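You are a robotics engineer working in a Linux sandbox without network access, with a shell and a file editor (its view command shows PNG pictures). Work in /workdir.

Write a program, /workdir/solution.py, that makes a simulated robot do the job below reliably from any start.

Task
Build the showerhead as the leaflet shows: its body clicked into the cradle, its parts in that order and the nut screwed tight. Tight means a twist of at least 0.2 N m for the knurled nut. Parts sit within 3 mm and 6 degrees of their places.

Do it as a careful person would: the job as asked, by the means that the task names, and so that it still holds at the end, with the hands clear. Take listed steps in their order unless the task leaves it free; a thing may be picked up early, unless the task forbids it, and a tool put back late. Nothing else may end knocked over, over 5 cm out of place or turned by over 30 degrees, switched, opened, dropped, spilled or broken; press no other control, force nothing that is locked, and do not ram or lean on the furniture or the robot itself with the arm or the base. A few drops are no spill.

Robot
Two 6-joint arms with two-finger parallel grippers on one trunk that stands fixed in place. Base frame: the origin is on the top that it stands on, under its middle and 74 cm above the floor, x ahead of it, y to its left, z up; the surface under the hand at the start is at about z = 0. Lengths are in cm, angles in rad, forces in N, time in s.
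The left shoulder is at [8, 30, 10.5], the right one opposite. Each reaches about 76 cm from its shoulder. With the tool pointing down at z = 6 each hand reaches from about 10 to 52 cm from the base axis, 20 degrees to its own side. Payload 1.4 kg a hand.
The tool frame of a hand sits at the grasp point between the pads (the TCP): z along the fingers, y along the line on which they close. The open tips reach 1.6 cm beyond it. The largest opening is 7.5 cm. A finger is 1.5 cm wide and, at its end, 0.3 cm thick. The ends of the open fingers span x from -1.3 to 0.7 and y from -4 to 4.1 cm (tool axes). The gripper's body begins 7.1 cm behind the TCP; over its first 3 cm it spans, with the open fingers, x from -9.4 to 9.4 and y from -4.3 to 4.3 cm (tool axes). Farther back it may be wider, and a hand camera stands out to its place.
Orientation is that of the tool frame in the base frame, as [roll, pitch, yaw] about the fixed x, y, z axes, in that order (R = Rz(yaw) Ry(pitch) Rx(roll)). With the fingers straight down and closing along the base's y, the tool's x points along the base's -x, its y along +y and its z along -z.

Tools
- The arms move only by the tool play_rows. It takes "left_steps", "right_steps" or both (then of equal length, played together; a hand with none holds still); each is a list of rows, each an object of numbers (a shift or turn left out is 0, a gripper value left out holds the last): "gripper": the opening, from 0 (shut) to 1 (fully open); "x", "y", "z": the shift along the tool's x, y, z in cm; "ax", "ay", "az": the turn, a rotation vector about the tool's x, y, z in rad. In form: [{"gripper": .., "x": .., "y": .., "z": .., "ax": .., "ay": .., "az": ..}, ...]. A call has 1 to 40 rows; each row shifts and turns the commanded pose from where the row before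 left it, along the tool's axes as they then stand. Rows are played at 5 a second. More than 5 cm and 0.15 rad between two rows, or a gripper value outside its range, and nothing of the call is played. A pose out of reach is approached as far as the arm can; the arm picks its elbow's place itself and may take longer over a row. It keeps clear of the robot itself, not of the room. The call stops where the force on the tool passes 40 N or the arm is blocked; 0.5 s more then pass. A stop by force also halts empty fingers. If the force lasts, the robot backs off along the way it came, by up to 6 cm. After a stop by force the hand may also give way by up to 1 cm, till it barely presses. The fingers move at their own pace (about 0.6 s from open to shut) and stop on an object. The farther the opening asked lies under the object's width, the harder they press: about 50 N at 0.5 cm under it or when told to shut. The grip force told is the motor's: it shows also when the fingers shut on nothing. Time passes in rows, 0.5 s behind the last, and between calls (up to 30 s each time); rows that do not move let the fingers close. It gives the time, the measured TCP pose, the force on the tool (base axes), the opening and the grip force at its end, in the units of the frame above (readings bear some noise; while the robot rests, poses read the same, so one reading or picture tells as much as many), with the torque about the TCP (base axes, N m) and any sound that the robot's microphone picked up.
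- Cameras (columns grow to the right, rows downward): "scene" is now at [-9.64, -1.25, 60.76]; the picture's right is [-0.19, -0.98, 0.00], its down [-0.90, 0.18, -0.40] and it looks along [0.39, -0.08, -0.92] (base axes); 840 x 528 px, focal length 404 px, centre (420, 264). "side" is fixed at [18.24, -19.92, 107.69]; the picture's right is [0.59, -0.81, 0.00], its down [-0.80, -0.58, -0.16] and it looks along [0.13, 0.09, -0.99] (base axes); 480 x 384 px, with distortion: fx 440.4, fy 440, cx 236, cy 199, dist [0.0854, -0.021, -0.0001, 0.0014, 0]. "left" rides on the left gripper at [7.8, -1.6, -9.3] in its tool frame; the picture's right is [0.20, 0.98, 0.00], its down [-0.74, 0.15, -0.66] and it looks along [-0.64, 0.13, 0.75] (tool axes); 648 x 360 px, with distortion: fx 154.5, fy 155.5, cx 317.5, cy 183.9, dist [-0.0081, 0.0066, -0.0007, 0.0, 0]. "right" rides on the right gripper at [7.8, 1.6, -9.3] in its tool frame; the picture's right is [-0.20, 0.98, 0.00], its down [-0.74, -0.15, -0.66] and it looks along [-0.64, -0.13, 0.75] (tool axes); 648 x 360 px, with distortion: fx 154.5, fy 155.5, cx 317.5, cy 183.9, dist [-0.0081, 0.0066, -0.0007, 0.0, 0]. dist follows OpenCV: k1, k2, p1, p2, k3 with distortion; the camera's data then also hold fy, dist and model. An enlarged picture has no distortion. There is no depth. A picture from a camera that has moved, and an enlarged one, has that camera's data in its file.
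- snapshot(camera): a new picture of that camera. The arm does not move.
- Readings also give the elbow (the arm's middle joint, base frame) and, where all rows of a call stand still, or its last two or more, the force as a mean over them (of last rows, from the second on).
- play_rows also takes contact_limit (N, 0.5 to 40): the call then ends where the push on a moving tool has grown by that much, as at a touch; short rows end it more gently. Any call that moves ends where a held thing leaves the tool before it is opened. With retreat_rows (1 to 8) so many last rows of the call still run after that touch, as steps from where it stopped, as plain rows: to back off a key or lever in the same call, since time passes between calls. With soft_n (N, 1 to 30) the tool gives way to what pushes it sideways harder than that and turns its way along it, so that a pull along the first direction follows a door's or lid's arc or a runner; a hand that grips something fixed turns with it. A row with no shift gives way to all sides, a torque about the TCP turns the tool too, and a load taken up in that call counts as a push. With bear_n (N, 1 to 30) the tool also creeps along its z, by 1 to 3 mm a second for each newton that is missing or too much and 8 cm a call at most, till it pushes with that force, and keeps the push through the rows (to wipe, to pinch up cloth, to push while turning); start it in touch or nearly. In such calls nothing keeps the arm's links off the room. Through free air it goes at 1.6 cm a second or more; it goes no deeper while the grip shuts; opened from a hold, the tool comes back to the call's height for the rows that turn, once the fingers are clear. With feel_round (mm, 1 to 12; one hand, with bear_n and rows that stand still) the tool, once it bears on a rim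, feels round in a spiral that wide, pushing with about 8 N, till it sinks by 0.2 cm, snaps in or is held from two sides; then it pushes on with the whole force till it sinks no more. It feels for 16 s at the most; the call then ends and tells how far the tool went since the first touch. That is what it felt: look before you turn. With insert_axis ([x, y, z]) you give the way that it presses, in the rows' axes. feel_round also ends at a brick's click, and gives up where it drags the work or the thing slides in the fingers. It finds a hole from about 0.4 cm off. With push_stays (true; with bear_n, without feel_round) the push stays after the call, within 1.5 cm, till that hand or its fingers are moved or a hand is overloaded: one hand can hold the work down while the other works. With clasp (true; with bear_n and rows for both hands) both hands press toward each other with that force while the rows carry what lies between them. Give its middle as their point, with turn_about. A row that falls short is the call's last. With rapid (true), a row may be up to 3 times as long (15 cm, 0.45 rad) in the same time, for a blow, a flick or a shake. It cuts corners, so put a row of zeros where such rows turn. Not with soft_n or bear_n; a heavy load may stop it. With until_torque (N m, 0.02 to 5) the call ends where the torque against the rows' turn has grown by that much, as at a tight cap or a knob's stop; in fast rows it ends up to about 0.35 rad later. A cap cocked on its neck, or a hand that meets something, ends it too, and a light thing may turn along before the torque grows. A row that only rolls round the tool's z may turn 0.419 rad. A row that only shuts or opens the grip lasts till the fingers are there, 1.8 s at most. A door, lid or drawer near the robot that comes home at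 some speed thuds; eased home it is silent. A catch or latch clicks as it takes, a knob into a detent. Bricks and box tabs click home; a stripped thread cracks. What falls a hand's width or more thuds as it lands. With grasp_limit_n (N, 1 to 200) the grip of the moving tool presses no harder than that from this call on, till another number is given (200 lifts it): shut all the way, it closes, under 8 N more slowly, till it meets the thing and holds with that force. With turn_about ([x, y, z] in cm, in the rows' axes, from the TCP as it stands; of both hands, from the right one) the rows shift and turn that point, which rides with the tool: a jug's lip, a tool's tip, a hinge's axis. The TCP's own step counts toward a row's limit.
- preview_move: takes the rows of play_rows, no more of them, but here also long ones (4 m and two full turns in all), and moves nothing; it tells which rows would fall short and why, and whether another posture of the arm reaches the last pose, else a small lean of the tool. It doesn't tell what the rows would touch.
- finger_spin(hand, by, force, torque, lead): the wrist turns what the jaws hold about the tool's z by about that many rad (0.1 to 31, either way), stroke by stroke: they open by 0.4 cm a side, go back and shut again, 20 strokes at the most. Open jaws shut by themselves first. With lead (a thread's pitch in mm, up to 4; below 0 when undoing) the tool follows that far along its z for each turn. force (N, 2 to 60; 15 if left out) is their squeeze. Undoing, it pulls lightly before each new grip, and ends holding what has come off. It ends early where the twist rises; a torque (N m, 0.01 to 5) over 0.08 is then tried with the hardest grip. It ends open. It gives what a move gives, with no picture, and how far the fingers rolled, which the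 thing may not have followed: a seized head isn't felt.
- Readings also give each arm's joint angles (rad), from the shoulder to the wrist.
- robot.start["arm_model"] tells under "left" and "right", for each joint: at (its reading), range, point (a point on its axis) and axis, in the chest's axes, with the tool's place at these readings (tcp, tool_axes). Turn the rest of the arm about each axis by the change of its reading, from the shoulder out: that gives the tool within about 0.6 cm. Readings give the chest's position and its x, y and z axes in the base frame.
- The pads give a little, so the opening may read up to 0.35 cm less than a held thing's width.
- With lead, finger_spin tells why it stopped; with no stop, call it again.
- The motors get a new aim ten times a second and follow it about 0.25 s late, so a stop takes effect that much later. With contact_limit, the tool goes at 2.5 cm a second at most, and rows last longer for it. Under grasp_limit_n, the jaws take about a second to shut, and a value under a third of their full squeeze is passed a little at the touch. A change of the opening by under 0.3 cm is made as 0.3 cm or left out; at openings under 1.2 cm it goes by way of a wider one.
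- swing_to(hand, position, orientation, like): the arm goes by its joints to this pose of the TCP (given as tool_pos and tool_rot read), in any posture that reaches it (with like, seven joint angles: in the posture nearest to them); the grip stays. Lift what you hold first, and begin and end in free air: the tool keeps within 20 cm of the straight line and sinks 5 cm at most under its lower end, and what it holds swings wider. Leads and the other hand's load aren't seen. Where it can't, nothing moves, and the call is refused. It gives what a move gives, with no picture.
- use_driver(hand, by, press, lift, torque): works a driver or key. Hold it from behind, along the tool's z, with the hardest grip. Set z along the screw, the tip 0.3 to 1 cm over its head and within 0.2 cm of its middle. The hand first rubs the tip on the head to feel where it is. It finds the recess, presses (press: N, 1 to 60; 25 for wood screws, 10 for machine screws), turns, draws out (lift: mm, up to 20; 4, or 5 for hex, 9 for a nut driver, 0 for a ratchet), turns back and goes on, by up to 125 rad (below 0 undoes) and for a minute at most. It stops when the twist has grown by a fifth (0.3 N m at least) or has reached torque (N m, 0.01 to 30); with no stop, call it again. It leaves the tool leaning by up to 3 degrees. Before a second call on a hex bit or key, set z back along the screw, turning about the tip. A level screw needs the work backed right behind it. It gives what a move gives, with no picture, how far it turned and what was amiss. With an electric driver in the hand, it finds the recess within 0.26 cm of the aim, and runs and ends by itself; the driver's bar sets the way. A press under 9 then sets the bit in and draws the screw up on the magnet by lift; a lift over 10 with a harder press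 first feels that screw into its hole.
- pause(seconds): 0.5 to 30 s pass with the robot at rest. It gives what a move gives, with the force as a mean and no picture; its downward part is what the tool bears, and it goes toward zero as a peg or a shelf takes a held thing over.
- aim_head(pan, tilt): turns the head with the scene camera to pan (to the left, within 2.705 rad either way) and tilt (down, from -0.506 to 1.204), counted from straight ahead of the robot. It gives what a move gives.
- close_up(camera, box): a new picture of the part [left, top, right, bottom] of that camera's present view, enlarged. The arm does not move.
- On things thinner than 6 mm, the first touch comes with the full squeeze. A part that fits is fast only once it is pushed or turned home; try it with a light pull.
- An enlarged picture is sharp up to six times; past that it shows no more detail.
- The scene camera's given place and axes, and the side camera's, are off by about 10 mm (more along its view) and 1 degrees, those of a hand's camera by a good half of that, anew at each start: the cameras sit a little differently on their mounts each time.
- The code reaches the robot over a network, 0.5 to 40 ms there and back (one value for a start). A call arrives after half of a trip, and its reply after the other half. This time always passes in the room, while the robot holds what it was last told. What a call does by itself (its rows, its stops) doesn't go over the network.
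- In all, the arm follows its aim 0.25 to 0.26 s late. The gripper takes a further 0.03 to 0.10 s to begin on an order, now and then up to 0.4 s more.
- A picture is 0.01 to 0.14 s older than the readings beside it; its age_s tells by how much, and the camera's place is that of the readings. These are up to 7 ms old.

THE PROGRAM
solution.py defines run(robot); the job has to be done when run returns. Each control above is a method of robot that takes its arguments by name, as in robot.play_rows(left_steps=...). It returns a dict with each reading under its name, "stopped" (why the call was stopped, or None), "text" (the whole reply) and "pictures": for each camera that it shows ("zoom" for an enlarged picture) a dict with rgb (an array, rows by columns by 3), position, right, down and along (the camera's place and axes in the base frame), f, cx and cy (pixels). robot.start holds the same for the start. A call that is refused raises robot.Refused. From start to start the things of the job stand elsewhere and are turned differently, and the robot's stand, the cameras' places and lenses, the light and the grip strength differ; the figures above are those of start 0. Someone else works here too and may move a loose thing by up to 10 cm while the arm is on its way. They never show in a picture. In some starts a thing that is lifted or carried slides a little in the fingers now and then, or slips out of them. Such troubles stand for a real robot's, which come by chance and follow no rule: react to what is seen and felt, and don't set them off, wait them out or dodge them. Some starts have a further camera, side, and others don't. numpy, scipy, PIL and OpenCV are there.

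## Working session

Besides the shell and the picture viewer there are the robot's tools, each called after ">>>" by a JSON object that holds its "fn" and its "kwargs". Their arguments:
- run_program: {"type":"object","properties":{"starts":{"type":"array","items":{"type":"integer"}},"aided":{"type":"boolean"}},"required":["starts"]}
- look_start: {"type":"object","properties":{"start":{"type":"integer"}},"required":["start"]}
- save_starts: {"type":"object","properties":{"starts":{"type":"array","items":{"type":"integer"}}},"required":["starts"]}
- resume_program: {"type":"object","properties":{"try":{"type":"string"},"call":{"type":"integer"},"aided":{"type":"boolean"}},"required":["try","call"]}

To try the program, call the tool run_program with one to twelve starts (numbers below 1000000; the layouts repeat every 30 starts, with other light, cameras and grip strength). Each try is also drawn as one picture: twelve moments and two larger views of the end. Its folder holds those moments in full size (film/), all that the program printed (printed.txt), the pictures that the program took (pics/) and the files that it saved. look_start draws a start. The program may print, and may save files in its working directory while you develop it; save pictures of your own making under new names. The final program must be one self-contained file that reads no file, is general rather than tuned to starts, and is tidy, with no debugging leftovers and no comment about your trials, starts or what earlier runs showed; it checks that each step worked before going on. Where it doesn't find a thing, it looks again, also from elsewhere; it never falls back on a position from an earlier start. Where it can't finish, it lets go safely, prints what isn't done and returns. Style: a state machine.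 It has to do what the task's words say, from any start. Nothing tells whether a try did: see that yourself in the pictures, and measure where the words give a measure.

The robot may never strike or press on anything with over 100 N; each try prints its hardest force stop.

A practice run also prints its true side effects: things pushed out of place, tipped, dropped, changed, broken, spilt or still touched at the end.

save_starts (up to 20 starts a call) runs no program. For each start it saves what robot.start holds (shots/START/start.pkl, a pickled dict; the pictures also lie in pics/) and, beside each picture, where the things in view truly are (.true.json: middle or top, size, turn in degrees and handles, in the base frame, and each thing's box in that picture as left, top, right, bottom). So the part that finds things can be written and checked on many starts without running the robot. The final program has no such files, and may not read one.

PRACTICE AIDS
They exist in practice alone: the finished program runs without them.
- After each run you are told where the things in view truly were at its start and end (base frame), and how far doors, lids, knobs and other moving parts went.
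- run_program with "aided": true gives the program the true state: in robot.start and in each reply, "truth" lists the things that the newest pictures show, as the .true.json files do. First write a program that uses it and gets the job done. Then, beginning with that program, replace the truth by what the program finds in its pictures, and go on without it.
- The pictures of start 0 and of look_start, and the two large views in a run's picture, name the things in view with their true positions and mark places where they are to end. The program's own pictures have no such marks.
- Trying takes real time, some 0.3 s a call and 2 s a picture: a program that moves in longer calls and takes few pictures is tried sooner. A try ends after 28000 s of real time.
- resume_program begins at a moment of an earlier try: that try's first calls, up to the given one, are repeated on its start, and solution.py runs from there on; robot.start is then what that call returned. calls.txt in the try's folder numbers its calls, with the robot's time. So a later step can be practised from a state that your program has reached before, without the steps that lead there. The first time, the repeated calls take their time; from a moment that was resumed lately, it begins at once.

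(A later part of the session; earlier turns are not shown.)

```bash
cd /workdir; cat src/00_head.py src/10_geometry.py src/20_kinematics.py src/30_things.py
```

```text
"""Builds the filter showerhead of the leaflet. Lengths are in cm, angles in rad."""
import itertools
import re
from collections import Counter
from contextlib import suppress
from dataclasses import dataclass
from enum import Enum, auto

import cv2
import numpy as np
from scipy.sparse.csgraph import dijkstra
from scipy.spatial import Delaunay
from scipy.spatial.distance import cdist
from scipy.spatial.transform import Rotation


class Setback(Exception):
    """A step did not work out; the job looks round and tries again."""


FAULTS = Setback, ValueError, cv2.error  # the last two come of a view that leaves nothing to fit


# ---------------------------------------------------------------- geometry

PI = np.pi
UP = np.array([0.0, 0.0, 1.0])
DOWN = np.diag([-1.0, 1.0, -1.0])  # tool axes with the fingers pointing down


def axis_turn(axis, angle):
    """Rotation(s) about a coordinate axis; angle may be an array."""
    angle = np.asarray(angle, float)
    i, j = (axis + 1) % 3, (axis + 2) % 3
    R = np.zeros(angle.shape + (3, 3))
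    R[..., axis, axis] = 1
    R[..., i, i] = R[..., j, j] = np.cos(angle)
    R[..., j, i] = np.sin(angle)
    R[..., i, j] = -R[..., j, i]
    return R


def rx(angle):
    return axis_turn(0, angle)


def ry(angle):
    return axis_turn(1, angle)


def rz(angle):
    return axis_turn(2, angle)


def rot(vector):
    return cv2.Rodrigues(np.array(vector, float))[0]


def rotvec(R):
    return Rotation.from_matrix(R).as_rotvec()


def pose(R=np.eye(3), p=(0, 0, 0)):
    R, p = np.asarray(R, float), np.asarray(p, float)
    T = np.zeros(np.broadcast_shapes(R.shape[:-2], p.shape[:-1]) + (4, 4))
    T[..., :3, :3], T[..., :3, 3], T[..., 3, 3] = R, p, 1
    return T


def shift(x=0.0, y=0.0, z=0.0):
    return pose(p=(x, y, z))


def nudge(x):
    """The small motion given by a shift and a rotation vector."""
    return pose(rot(x[3:6]), x[:3])


def unnudge(T):
    return np.concatenate([T[..., :3, 3], rotvec(T[..., :3, :3])], -1)


def inv(T):
    R = np.swapaxes(T[..., :3, :3], -1, -2)
    return pose(R, -(R @ T[..., :3, 3:])[..., 0])


def apply(T, points):
    return np.asarray(points, float) @ np.swapaxes(T[..., :3, :3], -1, -2) + (
        T[..., None, :3, 3] if T.ndim > 2 else T[:3, 3])


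def norm(v):
    return np.linalg.norm(v, axis=-1)


def unit(v):
    return v / np.maximum(norm(v), 1e-9)[..., None]


def wrap(angle):
    return (angle + PI) % (2 * PI) - PI


def heading(T):
    return np.arctan2(T[1, 0], T[0, 0])


def flat(x, y, yaw=0.0, z=0.0):
    return pose(rz(yaw), (x, y, z))


def ring(radius, z=0.0, count=12):
    a = np.arange(count) * 2 * PI / count
    return np.c_[radius * np.cos(a), radius * np.sin(a), np.full(count, z)]


def corners(lo, hi):
    return np.array(list(itertools.product(*zip(lo, hi))), float)


def jacobian(f, x, step=1e-5):
    y = f(x)
    return y, np.stack([(f(x + step * e) - y) / step for e in np.eye(len(x))], -1)


# -------------------------------------------------------------- kinematics

class Kinematics:
    """One arm. Its six joint angles are counted from the pose with the upper
    arm upright, the forearm ahead and the fingers down.

    The nominal model matches the robot's readings. The true model adds the
    errors that are learnt from the hand camera: a shifted base, joint offsets,
    the camera's seat, play in the gears and the wrist's sag.
    """

    SHOULDER, UPPER, FORE, DROP = 2.0, 26.41, np.array([24.5, 0.0, 6.0]), 7.4
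    WRIST_TO_TCP = np.array([4.4, 0.0, 16.625])
    BASE, OFFSET, SEAT, PLAY, SAG = (slice(0, 6), slice(6, 12), slice(12, 18),
                                     slice(18, 24), slice(24, 26))
    PRIOR = np.r_[np.zeros(18), np.radians([.16, .03, .03, .04, .1, .05]), .007, .015]
    SPREAD = np.r_[[.7] * 3, .02, .02, .001, .02, .02, .025, .04, .03, .03,
                   [.45] * 3, [.009] * 3, [.0006] * 6, .004, .004]

    def __init__(self, hand, start):
        model = start["arm_model"][hand]
        self.hand = hand
        self.side = 1 if hand == "left" else -1
        self.origin = np.r_[model["point"][0][:2], model["point"][1][2] + start["chest position"][2]]
        ends = np.array([self.from_reading(q) for q in np.array(model["range"]).T])
        self.lo, self.hi = ends.min(0), ends.max(0)
        self.errors = self.PRIOR.copy()

    def read_pose(self, reply):
        R = Rotation.from_euler("xyz", reply[self.hand + "_tool_rot"]).as_matrix()
        return pose(R, reply[self.hand + "_tool_pos"])

    def from_reading(self, q):
        s = self.side
        return np.array([-s * q[0], q[1], q[3] - PI / 2, q[4] - PI / 2, s * (q[5] - PI / 2), s * q[6]])

    def chain(self, a):
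        """Shoulder, elbow, forearm end, wrist and tool pose for joint angles a."""
        R = rz(a[..., 0])
        shoulder = self.origin + R[..., 0] * self.SHOULDER
        R = R @ ry(a[..., 1])
        elbow = shoulder + R[..., 2] * self.UPPER
        R = R @ ry(a[..., 2])
        end = elbow + R @ self.FORE
        R = R @ ry(a[..., 3])
        wrist = end - R[..., 2] * self.DROP
        R = R @ rx(a[..., 4]) @ rz(a[..., 5]) @ DOWN
        return shoulder, elbow, end, wrist, pose(R, wrist + R @ self.WRIST_TO_TCP)

    def forward(self, a):
        return self.chain(a)[-1]

    def inverse(self, T):
        """Joint angles for nominal tool pose(s) T; NaN where out of reach."""
        R = T[..., :3, :3]
        w = T[..., :3, 3] - R @ self.WRIST_TO_TCP - self.origin
        swivel = np.arctan2(w[..., 1], w[..., 0])
        M = rz(-swivel) @ R @ DOWN
        pitch = np.arctan2(M[..., 0, 2], M[..., 2, 2])
        r = norm(w[..., :2]) - self.SHOULDER + self.DROP * np.sin(pitch)
        z = w[..., 2] + self.DROP * np.cos(pitch)
        upper, fore = self.UPPER, norm(self.FORE)
        c = (r * r + z * z - upper ** 2 - fore ** 2) / (2 * upper * fore)
        bend = np.arccos(np.where(abs(c) < 1, c, np.nan))
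        lift = np.arctan2(r, z) - np.arctan2(fore * np.sin(bend), upper + fore * c)
        elbow = bend - np.arctan2(self.FORE[0], self.FORE[2])
        return np.stack([swivel, lift, elbow, pitch - lift - elbow,
                         np.arcsin(np.clip(-M[..., 1, 2], -1, 1)),
                         np.arctan2(M[..., 1, 0], M[..., 1, 1])], -1)

    def room(self, a):
        """How far the joints are from their ends, the elbow from straight and the wrist from the base."""
        bend = a[..., 2] + np.arctan2(self.FORE[0], self.FORE[2])
        ahead = ((self.chain(a)[3] - self.origin) * rz(a[..., 0])[..., 0]).sum(-1)
        spare = np.min([np.minimum(a - self.lo, self.hi - a).min(-1), bend - 0.12, (ahead - 4) / 20], 0)
        return np.nan_to_num(spare, nan=-1.0)

    def _base(self, errors):
        return pose(p=self.origin) @ nudge(errors[self.BASE]) @ pose(p=-self.origin)

    def _bias(self, a, errors):
        pitch = a[..., 1:4].sum(-1)
        bias = np.zeros_like(a) + errors[self.OFFSET]
        bias[..., 3] -= errors[self.SAG][0] * 1.5 * np.sin(pitch)
        bias[..., 4] -= errors[self.SAG][1] * 0.7 * np.cos(pitch) * np.sin(a[..., 4])
        return bias

    def true_pose(self, a, slack=0.0, errors=None):
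        """Where the tool really is; slack is each gear's side of its play, -1 to 1."""
        errors = self.errors if errors is None else errors
        return self._base(errors) @ self.forward(a + self._bias(a, errors) + slack * errors[self.PLAY])

    def true_inverse(self, T):
        a = self.inverse(inv(self._base(self.errors)) @ T)
        return a - self._bias(a, self.errors)


# ------------------------------------------------------------------ things
# A thing's frame has its origin under the spindle's axis, at the thing's foot.
# For the body and the cradle, x runs along the handle.

def patch(x0, x1, y0, y1, step=0.25):
    x, y = np.meshgrid(np.arange(x0, x1 + 1e-6, step), np.arange(y0, y1 + 1e-6, step))
    return np.c_[x.ravel(), y.ravel()]


def annulus(inner, outer):
    points = patch(-6.5, 6.5, -6.5, 6.5)
    return points[(norm(points) >= inner) & (norm(points) <= outer)]


def round_outline(eye, profile, tint, count=72):
    """Outline of a turned shape seen from eye: points, tangents, outward normals."""
    radius, z = np.array(profile).T
    out = ring(1.0, count=count)
    widest = np.arctan2(radius - (out @ eye)[:, None], eye[2] - z).argmax(1)
    return out * radius[widest, None] + z[widest, None] * UP, np.cross(UP, out), out, tint


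def rod_outline(eye, a, b, radius, out, tint, count=12):
    """The side of a rod (or rounded edge) from a to b that faces roughly along out."""
    points = np.linspace(a, b, count)
    along = np.tile(unit(np.subtract(b, a)), (count, 1))
    normal = unit(np.cross(points - eye, along))
    normal *= np.sign(normal @ out)[:, None]
    return points + radius * normal, along, normal, tint


@dataclass(frozen=True)
class Part:
    """A round part that goes on the spindle."""
    name: str
    tint: str
    profile: tuple  # radius and height of the circles that bound its tinted surface
    radius: float
    height: float
    seat: float  # height of its foot over the bench once it is in place
    width: float  # where the pads take it
    pad: float  # height of the pads over its foot
    squeeze: float  # N

    def layers(self):
        radius, z = np.array(self.profile).T
        return [(z.max(), self.tint, annulus(0.3 * radius.max(), 0.9 * radius.max())),
                (self.height / 2, "bench", annulus(self.radius + 0.5, self.radius + 1.2))]

    def outline(self, eye):
        return [round_outline(eye, self.profile, self.tint)]


class Body(Part):
    """The cup with its handle. It is held by its spindle."""
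    RIM, TIP, HANDLE = 5.05, 7.0, (4.7, 19.9, 1.3, 1.3)  # handle: from, to, height, radius

    def layers(self):
        return [(self.RIM, "metal", annulus(0, 4.2)), (self.RIM, "bench", annulus(5.2, 6.2)),
                (self.TIP - 1.0, "gold", annulus(0, 0.3))]

    def outline(self, eye):
        across = np.cross(UP, eye)
        return super().outline(eye) + [
            rod_outline(eye, (0, 0, low), (0, 0, high), radius, side * across, "gold", 8)
            for low, high, radius in ((1.5, 5.0, 0.49), (5.5, 6.7, 0.4)) for side in (-1, 1)]


class Cradle:
    """A wooden board with four pegs round the cup and two blocks for the handle."""
    name = "cradle"
    LO, HI, ROUNDING = np.array([-5.99, -5.535, 0]), np.array([19.07, 5.535, 1.21]), (0.2, 0.16)
    MIDDLE, PEG, PEG_TOP = 6.54, 3.8, 4.0

    def layers(self):
        (x0, y0, _), (x1, y1, z) = self.LO, self.HI
        around = patch(x0 - 2, x1 + 2, y0 - 2, y1 + 2, 0.5)
        outside = (abs(around - (self.MIDDLE, 0)) > (self.HI - self.LO)[:2] / 2 + 0.7).any(1)
        return [(z, "wood", patch(x0, x1, y0, y1, 0.5)), (z / 2, "bench", around[outside])]

    def outline(self, eye):
        sides = []
        for axis, (sign, bound) in itertools.product((0, 1), ((-1, self.LO), (1, self.HI))):
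            top = sign * (eye[axis] - bound[axis]) < 0
            radius = self.ROUNDING[int(top)]
            ends = np.array([self.LO + 0.6, self.HI - 0.6])
            ends[:, axis] = bound[axis] - sign * radius
            ends[:, 2] = self.HI[2] - radius if top else radius
            out = sign * np.eye(3)[axis] + (UP if top else -UP)
            sides.append(rod_outline(eye, *ends, radius, out, "wood", (20, 40)[axis]))
        return sides


class Leaflet:
    """A slanted sheet on a stand. It faces along -y."""
    name = "leaflet"
    HALF, FRONT, BACK, TOP = 21.0, -9.65, 9.65, (3.75, 26.5)

    def face(self, x, z):
        return np.array([x, self.FRONT + (self.TOP[0] - self.FRONT) * z / self.TOP[1], z])

    def layers(self):
        rows = [(z, "paper", patch(-20.5, 20.5, *[self.face(0, z)[1]] * 2)) for z in (1.0, 6.0)]
        ends = patch(22, 24, self.FRONT - 1, self.FRONT + 1)
        return rows + [(0.0, "bench", patch(-20.5, 20.5, self.FRONT - 2, self.FRONT - 1)),
                       (0.0, "bench", np.r_[ends, ends * (-1, 1)])]

    def outline(self, eye):
        return [rod_outline(eye, self.face(-20, 0.1), self.face(20, 0.1), 0, -UP, "paper", 40)] + [
            rod_outline(eye, self.face(x, 1), self.face(x, 12), 0, (x, 0, 0), "paper")
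            for x in (-self.HALF, self.HALF)]


def disc(radius, height, chamfer=0.04):
    return (radius - chamfer, 0), (radius, chamfer), (radius, height - chamfer), (radius - chamfer, height)


CRADLE, LEAFLET = Cradle(), Leaflet()
BODY = Body("body", "metal", ((4.68, 5.05),), 4.68, 7.0, 1.2, 0.98, 4.4, 200)
STRAINER = Part("strainer", "grey", ((2.92, 0.75), (2.87, 0.8)), 2.9, 0.8, 1.9, 5.8, 0.68, 25)
FILTER = Part("filter", "grey", disc(2.92, 1.02), 2.9, 1.0, 2.7, 5.8, 0.72, 20)
CARTRIDGE = Part("cartridge", "orange", disc(2.93, 1.02), 2.9, 1.0, 3.7, 5.8, 0.72, 25)
ROTOR = Part("rotor", "blue", disc(2.82, 0.82), 2.8, 0.8, 4.7, 5.6, 0.68, 25)
SEAL = Part("seal", "dark", disc(0.91, 0.81), 0.9, 0.8, 5.5, 1.8, 0.68, 10)
PLATE = Part("plate", "grey", ((4.22, 0.22), (4.39, 0.35), (4.39, 0.4), (4.18, 0.49)), 4.35, 1.6, 5.7, 3.8, 1.35, 25)
NUT = Part("nut", "bluish", ((1.27, 1.13), (1.27, 1.29), (1.16, 1.36)), 1.4, 1.45, 7.3, 2.8, 1.05, 200)
STEPS = (BODY, STRAINER, FILTER, CARTRIDGE, ROTOR, SEAL, PLATE, NUT)
```

```bash
cd /workdir; cat src/50_room.py src/60_arm.py
```

```text
# ------------------------------------------------- obstacles and clearance

@dataclass
class Solid:
    """A convex obstacle, bounded by planes."""
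    normals: np.ndarray
    offsets: np.ndarray

    def distance(self, points):
        return (self.normals @ points.T - self.offsets[:, None]).max(0)


@dataclass
class Balls:
    """An obstacle made of spheres (x, y, z, radius)."""
    balls: np.ndarray

    def distance(self, points):
        return (cdist(self.balls[:, :3], points) - self.balls[:, 3:]).min(0)


@dataclass
class Tube:
    """An upright, hollow wall."""
    frame: np.ndarray
    inner: float
    outer: float
    top: float

    def distance(self, points):
        x, y, z = apply(inv(self.frame), points).T
        radius = np.hypot(x, y)
        return np.max([self.inner - radius, radius - self.outer, z - self.top], 0)


def distance_to(solids, points):
    return np.min([each.distance(points.reshape(-1, 3)) for each in solids], 0).reshape(points.shape[:-1])


def gap_to(solids, balls):
    """The least gap between solids and each group of spheres."""
    return (distance_to(solids, balls[..., :3]) - balls[..., 3]).min(-1)


def solid(T, normals, points):
    """The tightest solid with these face normals round points, all given in frame T."""
    normals = unit(np.asarray(normals, float)) @ T[:3, :3].T
    return Solid(normals, (apply(T, points) @ normals.T).max(0))


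def block(T, lo, hi):
    return solid(T, np.r_[np.eye(3), -np.eye(3)[:2]], corners(lo, hi))


def placed(T, balls):
    """Spheres given in frame(s) T, in the outer frame."""
    centres = apply(T, balls[:, :3])
    return np.concatenate([centres, np.broadcast_to(balls[:, 3:], centres.shape[:-1] + (1,))], -1)


def balls_of(part):
    """Groups of spheres that fill a part."""
    if part is BODY:
        start, end, height, radius = part.HANDLE
        cup = np.r_[ring(part.radius - 1.2, 1.2), ring(part.radius - 1.2, part.RIM - 1.0)]
        return [np.c_[cup, [1.2] * len(cup)],
                np.linspace((start, 0, height, radius), (end - 1, 0, height, radius), 10)]
    radius = min(part.height, 1.0) / 2
    return [np.c_[ring(part.radius - radius, radius), [radius] * 12]]


def solids_of(thing, T):
    if thing is LEAFLET:
        prism = [(x, y, z) for x in (-thing.HALF, thing.HALF)
                 for y, z in ((thing.FRONT, 0), thing.TOP, (thing.BACK, 0))]
        facing = np.cross((1, 0, 0), thing.face(0, 1) - thing.face(0, 0))
        return [solid(T, [facing, (1, 0, 0), (-1, 0, 0), (0, 1, 0), UP], prism)]
    if thing is CRADLE:
        pegs = [(x, y, z, 0.65) for x, y in corners([-thing.PEG] * 2, [thing.PEG] * 2)
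                for z in (1.8, 2.6, thing.PEG_TOP - 0.6)]
        return [block(T, thing.LO, thing.HI), block(T, (-8.6, -1.3, 0), (21.7, 1.3, 0.8)),
                block(T, (14.3, -3, 0), (17.4, 3, thing.PEG_TOP)), Balls(placed(T, np.array(pegs)))]
    if thing is BODY:
        return [Tube(T, 4.42, thing.radius, thing.RIM), Tube(T, 4.15, thing.radius, 4.5),
                Tube(T, -9.0, 0.49, thing.TIP), Balls(placed(T, balls_of(thing)[1]))]
    return [Tube(T, -9.0, thing.radius, thing.height)]


def finger_balls():
    """Spheres along one tapering finger whose pad lies in the plane y = 0."""
    balls = []
    for depth in (0.1, 0.6, 1.2, 1.8, 2.4, 3.0, 3.6, 4.4, 5.6):
        radius = np.interp(depth, (0, 2, 3, 4, 6), (0.2, 0.56, 0.85, 1.25, 2.2)) / 2
        balls += [(x, radius, 1.6 - depth, radius)
                  for x in np.linspace(0.7 - radius, radius - 0.3 - depth, 2 + int(depth / 1.5))]
    return np.array(balls)


FINGER = finger_balls()
GRIPPER = np.array([(x, y, -6.8, 2.2) for x in (-1.2, -4.6, -8.0) for y in (-3.8, 0, 3.8)]
                   + [(-4.4, 0, z, 3.5) for z in (-10.5, -14.5, -18.5)])
HAND_CAMERA = np.array([(8.7, -1.8, -10.5, 1.9), (4.0, -1.0, -11.0, 1.2)])
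MAST = np.r_[np.linspace((2.5, 0, 0, 2.9), (-14.8, 0, 50, 2.9), 20), [(-13, 0, 59, 9)]]
BASE_PLATE = (-3.8, -10, 0), (3.8, 10, 1.0)
MAST_FOOT = np.linspace((-0.45, 0, 0, 5.4), (-0.45, 0, 5.2, 5.4), 3)
LEVERS = np.array([40, 35, 28, 22, 22, 10.0])  # cm of travel to the radian, joint by joint


def hand_balls(side, opening):
    """Groups of spheres that cover the hand, in the tool frame."""
    finger = FINGER + (0, opening / 2, 0, 0)
    return [finger, finger * (1, -1, 1, 1), GRIPPER, HAND_CAMERA * (1, side, 1, 1)]


def link_balls(shoulder, elbow, end, wrist):
    """Groups of spheres that cover the upper arm and the forearm."""
    upper = [(shoulder + share * (elbow - shoulder), 4.1) for share in np.linspace(0.1, 0.85, 6)]
    fore = [(elbow + share * (end - elbow), radius)
            for share, radius in zip(np.linspace(0, 1, 5), (5.5, 5.5, 4.5, 4.0, 4.0))] + [((end + wrist) / 2, 3.8)]
    return [np.stack([np.insert(centre, 3, radius, -1) for centre, radius in link], -2) for link in (upper, fore)]


class Room:
    """Where things stand, and ways for an arm between them."""

    MARGIN, MAST_MARGIN = 2.0, 1.1

    def __init__(self, arms):
        self.arms = arms
        self.places = {}
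        self.walls = []
        self.bench = np.zeros((0, 3))
        self.clutter = BODY.TIP  # how tall a loose thing can be, wherever it has been put

    def on_bench(self, points):
        """Whether points lie over a part of the bench that has been seen."""
        return cdist(points.reshape(-1, 3)[:, :2], self.bench[:, :2]).min(1).reshape(points.shape[:-1]) < 3

    def obstacles(self, arm, ignore=(), parked=False):
        """All solids but this arm's own; with parked, the other arm is taken to be out of the way."""
        solids = list(self.walls)
        for thing, T in self.places.items():
            if thing not in ignore:
                solids += solids_of(thing, T)
        for each in self.arms:
            solids.append(block(shift(*each.origin[:2]), *BASE_PLATE))
            if each is not arm:
                balls = each.base_ball if parked else np.concatenate([each.base_ball] + each.balls())
                solids.append(Balls(balls[balls[:, 3] > 0.5]))
        return solids

    def gaps(self, arm, angles, opening, solids, load=(), clutter=0.0):
        """The least gaps of the arm at each row of angles: to the room, and to the robot itself. The gap
        to the bench counts less where clutter is to be passed over; else the fingers may come down to it."""
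        upper, fore = link_balls(*arm.chain(angles)[:4])
        hand = placed(arm.true_pose(angles), np.concatenate(hand_balls(arm.side, opening) + list(load)))
        balls = np.concatenate([hand, fore, upper[:, 2:]], 1)
        heights = (balls[..., 2] - balls[..., 3])[:, 0 if clutter else 2 * len(FINGER):]
        bench = heights.min(1) * self.MARGIN / (self.MARGIN + clutter)
        folded = norm(hand[:, ::2, None, :3] - upper[:, None, :, :3]) - hand[:, ::2, None, 3] - upper[:, None, :, 3]
        mast = gap_to([Balls(np.r_[MAST, MAST_FOOT])], balls) - self.MAST_MARGIN
        own = np.min([gap_to([Balls(arm.base_ball)], hand), mast, folded.min((1, 2))], 0)
        return np.minimum(gap_to(solids, balls), bench), own

    def clearance(self, arm, angles, opening, clutter=0.0):
        """The lesser of those gaps as all stands now; the one to the robot itself counts threefold."""
        room, own = self.gaps(arm, angles, opening, self.obstacles(arm), clutter=clutter)
        return np.minimum(room, 3 * own)

    def route(self, arm, goal, load=()):
        """Joint angles of the corners of a clear way to goal. If the robot objects, its body gets a wider berth."""
        way = Router(self, arm, goal, load, 3.0).way()
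        if not arm.permitted(way):
            with suppress(Setback):
                way = Router(self, arm, goal, load, 1.0).way()
        return way


class Router:
    """Finds a way between the obstacles in an arm's joint angles. A load is kept level and low."""

    def __init__(self, room, arm, goal, load, boldness):
        self.room, self.arm, self.load, self.boldness = room, arm, load, boldness
        self.ends, self.solids = np.array([arm.angles, goal]), room.obstacles(arm)
        self.end_gaps = self.gaps(self.ends)
        self.random = np.random.default_rng(0)

    def gaps(self, angles):
        room, own = self.room.gaps(self.arm, angles, self.arm.opening, self.solids, self.load, self.room.clutter)
        return np.minimum(room, self.boldness * own)

    def clear(self, angles):
        """Whether there is room at these angles; less is asked for near a cramped end."""
        away = cdist(angles * LEVERS, self.ends * LEVERS)
        needed = np.minimum((self.end_gaps - 0.2 * abs(self.end_gaps) - 0.15 + 0.1 * away).min(1), self.room.MARGIN)
        spare = min(0.03, self.arm.room(self.ends).min() - 0.01)
        return (self.gaps(angles) >= needed) & (self.arm.room(angles) > spare)

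    def advance(self, a, b):
        """The farthest clear angles on the straight way from a to b."""
        steps = np.linspace(a, b, 2 + int(norm((b - a) * LEVERS) / 1.5))
        return steps[max(np.cumprod(self.clear(steps)).sum() - 1, 0)]

    def passable(self, a, b):
        return np.array_equal(self.advance(a, b), b)

    def scattered(self, wide, count):
        """Angles round the straight way."""
        spread = (0.5, 0.4, 0.4, 0.02, 0.015, 0.7) if self.load else (0.6, 0.5, 0.5, 0.5, 0.3, 0.8)
        noise = wide * self.random.normal(scale=spread, size=(count, 6)) * self.random.random((count, 1))
        noise[:, 3] -= noise[:, 1] + noise[:, 2]
        shares = np.clip(self.random.uniform(-0.2, 1.2, (count, 1)), 0, 1)
        nodes = self.ends[0] + shares * (self.ends[1] - self.ends[0]) + noise
        nodes = nodes[self.arm.room(nodes) > 0.03]
        return nodes[self.arm.forward(nodes)[:, 2, 3] < (28 if self.load else 60)]

    def cheapest(self, nodes, tries=300):
        """The cheapest way by some of these nodes, if any; links are tested only when wanted."""
        nodes, tested = np.r_[self.ends, nodes], set()
        toll = np.exp(self.arm.forward(nodes)[:, 2, 3] / 12) if self.load else np.ones(len(nodes))
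        costs = (cdist(nodes * LEVERS, nodes * LEVERS) + 3) * (toll + toll[:, None])
        for _ in range(tries):
            _, onward = dijkstra(costs, indices=1, return_predecessors=True)
            if onward[0] < 0:
                break
            way = [0]
            while way[-1] != 1:
                way.append(onward[way[-1]])
            for i, j in zip(way, way[1:]):
                if (i, j) not in tested and not self.passable(nodes[i], nodes[j]):
                    costs[i, j] = costs[j, i] = 0
                    break
                tested.add((i, j))
            else:
                return list(nodes[way[1:]])
        return None

    def explore(self):
        """A roundabout way, from two trees of ways that grow from the ends till they meet."""
        trees = [[[end]] for end in self.ends]
        for turn, target in enumerate(self.scattered(2.0, 5000)[:1200]):
            for tree in trees[::-1] if turn % 2 else trees:
                branch = tree[norm((np.array([way[-1] for way in tree]) - target) * LEVERS).argmin()]
                target = self.advance(branch[-1], target)
                tree.append(branch + [target])
            there, back = trees[0][-1], trees[1][-1]
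            if np.array_equal(there[-1], back[-1]):
                way = there[1:] + back[-2::-1]
                halfway = (np.array(way) + ([there[0]] + way[:-1])) / 2
                return self.cheapest(np.r_[way[:-1], halfway], 1000) or way
        raise Setback(f"the {self.arm.hand} arm finds no clear way")

    def way(self):
        if self.passable(*self.ends):
            return [self.ends[1]]
        above = [self.arm.true_inverse(shift(z=z) @ self.arm.true_pose(self.ends)) for z in (1.5, 3, 5, 8, 12)]
        nodes = np.concatenate(above + [self.scattered(0.7, 600)])
        nodes = nodes[self.arm.room(nodes) > 0.03]
        return self.cheapest(nodes[self.clear(nodes)][:100]) or self.explore()


# ------------------------------------------------------------- arm control

class Rig:
    """The robot, its two arms' state and whether it has heard a click."""

    def __init__(self, robot):
        self.robot = robot
        self.arms = [Arm(self, hand) for hand in ("left", "right")]
        self.clicked = False

    def call(self, name, **arguments):
        try:
            reply = getattr(self.robot, name)(**arguments)
        except self.robot.Refused as refusal:
            raise Setback(f"{name} was refused: {refusal}") from refusal
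        self.clicked |= bool(re.search(r"^heard.*(snap|click)", reply["text"], re.MULTILINE))
        if "left_tool_pos" in reply:
            for arm in self.arms:
                arm.read(reply)
        return reply


class Arm(Kinematics):
    """Moves one soft arm by aiming its joints past their friction."""

    STIFFNESS = np.array([80, 80, 80, 10, 10, 10.0])  # N m to the radian
    DROOP = np.array([0, 0.003, 0.003, 0, 0, 0])  # how far the joints rest past their aim
    FULL_OPENING = 7.5
    ROW = "x", "y", "z", "ax", "ay", "az"

    def __init__(self, rig, hand):
        super().__init__(hand, rig.robot.start)
        self.rig = rig
        self.base_ball = np.array([[*self.origin[:2], 3.0, 9.5]])
        self.command = self.read_pose(rig.robot.start)
        self.angles, self.slack = self.inverse(self.command), np.zeros(6)
        self.read(rig.robot.start)

    def read(self, reply):
        self.reply = reply
        self.opening, self.squeeze = reply[self.hand + "_gripper_width"], reply[self.hand + "_grip_force"]
        self.observe(self.read_pose(reply))

    def observe(self, nominal):
        angles = self.inverse(nominal)
        if np.isfinite(angles).all():
            self.slack = np.clip(self.slack - (angles - self.angles) / 0.003, -1, 1)
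            self.angles = angles

    @property
    def pose(self):
        return self.true_pose(self.angles, self.slack)

    @property
    def aim(self):
        return self.inverse(self.command) + self.DROOP

    @property
    def twist(self):
        """The torque about the vertical with which the nut or the like resists."""
        return self.reply[self.hand + "_wrist_torque"][2]

    def balls(self):
        """Groups of spheres that cover the arm as it stands."""
        return link_balls(*self.chain(self.angles)[:4]) + [
            placed(self.pose, group) for group in hand_balls(self.side, self.opening)]

    def friction(self, angles):
        """How far each joint's aim can be off before it moves."""
        _, elbow, end, *_ = self.chain(angles)
        overhang = norm((end + elbow / 2 - 1.5 * self.origin)[:2])
        return np.array([6, 6 + 0.4 * overhang, 16, 14.5, 15, 12.5]) * 1e-3

    def sync(self):
        """Makes the commanded pose the measured one. A long way or a grip can part it from the sum of the rows."""
        reply = self.reply
        with suppress(Setback):
            self.rig.call("swing_to", hand=self.hand, position=reply[self.hand + "_tool_pos"],
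                          orientation=reply[self.hand + "_tool_rot"], like=reply[self.hand + "_joint angles"])
            self.command = self.read_pose(reply)

    def play(self, aims, hold=2):
        """Aims the joints at each row of angles in turn."""
        rows, command = [], self.command
        for aim in np.asarray(aims) - self.DROOP:
            if not self.room(aim) > -0.04:
                raise Setback(f"a pose is out of the {self.hand} arm's reach")
            step = unnudge(inv(command) @ self.forward(aim))
            count = 1 + int(max(norm(step[:3]) / 4.5, norm(step[3:]) / 0.135))
            for angles in np.linspace(self.inverse(command), aim, count + 1)[1:]:
                step = unnudge(inv(command) @ self.forward(angles))
                step = np.r_[step[:3].round(2), step[3:].round(4)]  # as fine as the robot takes them
                command = command @ nudge(step)
                rows.append((dict(zip(self.ROW, step.tolist())), command))
        rows += [({}, command)] * hold
        for first in range(0, len(rows), 40):
            steps, commands = zip(*rows[first:first + 40])
            reply = self.rig.call("play_rows", **{self.hand + "_steps": list(steps)})
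            self.command = commands[-1]
            if reply["stopped"] or "as far as the arm can" in reply["text"]:
                self.command = self.read_pose(reply)
                self.sync()
                raise Setback(reply["stopped"] or f"the {self.hand} arm fell short")

    def permitted(self, corners):
        """Whether the robot, which guards against meeting itself, would let the arm go from corner to corner."""
        ends = np.r_[[self.angles], corners]
        tools = self.forward(np.concatenate([np.linspace(a, b, 40 // len(corners) + 1)[1:]
                                             for a, b in zip(ends, ends[1:])]))
        rows = [dict(zip(self.ROW, step)) for step in unnudge(inv(np.r_[[self.command], tools[:-1]]) @ tools).tolist()]
        with suppress(Setback):
            return "fall short" not in self.rig.call("preview_move", **{self.hand + "_steps": rows})["text"]
        return True

    def follow(self, path, hold=2):
        """Takes the joints along a path, aiming ahead of it by their friction."""
        steps = np.diff(np.r_[[self.angles], path], axis=0)
        ways = np.clip(steps / (0.03 * abs(steps).max(1, keepdims=True) + 1e-9), -1, 1)
        self.play([angles + 0.9 * way * self.friction(angles) for angles, way in zip(path, ways)], hold)

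    def travel(self, corners):
        """Goes from corner to corner, straight in the joints."""
        for goal in corners:
            distance = norm(self.forward(goal)[:3, 3] - self.forward(self.angles)[:3, 3])
            count = 1 + int(max(abs(goal - self.angles).max() / 0.1, distance / 3))
            self.follow(np.linspace(self.angles, goal, count + 1)[1:], hold=1)
        self.sync()

    def line(self, T, step=0.8, turn_step=0.08):
        """Takes the tool straight to a pose."""
        start = self.pose
        way, turn = T[:3, 3] - start[:3, 3], rotvec(start[:3, :3].T @ T[:3, :3])
        count = 1 + int(max(norm(way) / step, norm(turn) / turn_step))
        self.follow(self.true_inverse(np.array([pose(start[:3, :3] @ rot(share * turn), start[:3, 3] + share * way)
                                                for share in np.linspace(0, 1, count + 1)[1:]])))

    def rise(self, by):
        """Lifts the tool straight up. It leans only as far as the joints' ends make it."""
        start, across = self.pose, rz(self.angles[0])[:, 1]
        leans = np.array([rot(angle * across) @ start[:3, :3] for angle in sorted(np.linspace(-1, 1, 101), key=abs)])
        path = []
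        for z in np.linspace(0, max(by, 0), 1 + int(np.ceil(max(by, 0) / 0.6)))[1:]:
            options = self.true_inverse(pose(leans, start[:3, 3] + z * UP))
            path += list(options[self.room(options) > min(0.03, self.room(self.angles))][:1])
        if path:
            self.follow(np.array(path))

    def offset(self, T):
        """The tool's shift and turn from a pose, and how the joints change them."""
        def error(angles):
            now = self.true_pose(angles, self.slack)
            return np.r_[now[:3, 3] - T[:3, 3], rotvec(now[:3, :3] @ T[:3, :3].T)]
        return jacobian(error, self.angles)

    def settle(self, T, tolerance=0.06, tries=9):
        """Nudges the joints until the tool rests on a pose."""
        extra = np.zeros((2, 6))  # what each joint has fallen short by, in either direction
        for _ in range(tries):
            error, J = self.offset(T)
            turned = norm(error[3:]) > 0.022
            if norm(error[:3]) < tolerance and not turned:
                break
            wanted = -np.linalg.solve(J, error) * turned
            wanted[3:] *= abs(wanted[3:]) > 0.003
            wanted[:3] = -np.linalg.solve(J[:3, :3], error[:3] + J[:3, 3:] @ wanted[3:])
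            wanted[:3] *= abs(wanted[:3]) * norm(J[:3, :3].T) > 0.45 * tolerance
            before, friction, way = self.angles, self.friction(self.angles), np.sign(wanted)
            which = (way > 0).astype(int), np.arange(6)
            idle = np.clip(self.aim - before, -friction / 2, friction / 2)
            self.play([before + np.where(way, wanted + way * (0.8 * friction + extra[which]), idle)])
            moved = (self.angles - before) * way
            short = abs(wanted) - moved
            extra[which] += np.where((moved < 0.0004) & (way != 0), np.maximum(short, 0.1 * friction), short)

    def bear(self, T, force):
        """Pushes straight down with about this force, at the place and turn of pose T."""
        T = shift(z=self.pose[2, 3] - T[2, 3]) @ T
        angles = self.true_inverse(T)
        give = -force / 100 * self.offset(T)[1][2] / self.STIFFNESS
        aim = angles + give + 0.9 * np.clip(give / 0.003, -1, 1) * self.friction(angles)
        count = 1 + int(norm(self.forward(aim)[:3, 3] - self.command[:3, 3]) / 0.35)
        self.play(np.linspace(self.aim, aim, count + 1)[1:], hold=3)

    def relax(self):
        """Takes off whatever push or twist the arm is giving."""
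        self.play([self.angles])

    def grip(self, opening, force=200):
        """Opens or shuts the fingers and waits till they stand."""
        rows = [{"gripper": float(np.clip(opening / self.FULL_OPENING, 0, 1))}, {}]
        self.rig.call("play_rows", **{self.hand + "_steps": rows}, grasp_limit_n=force)
        for _ in range(6):
            before = self.opening
            if abs(before - opening) < 0.1:
                break
            self.rig.call("pause", seconds=0.5)
            if abs(self.opening - before) < 0.08:
                break
        self.sync()
```

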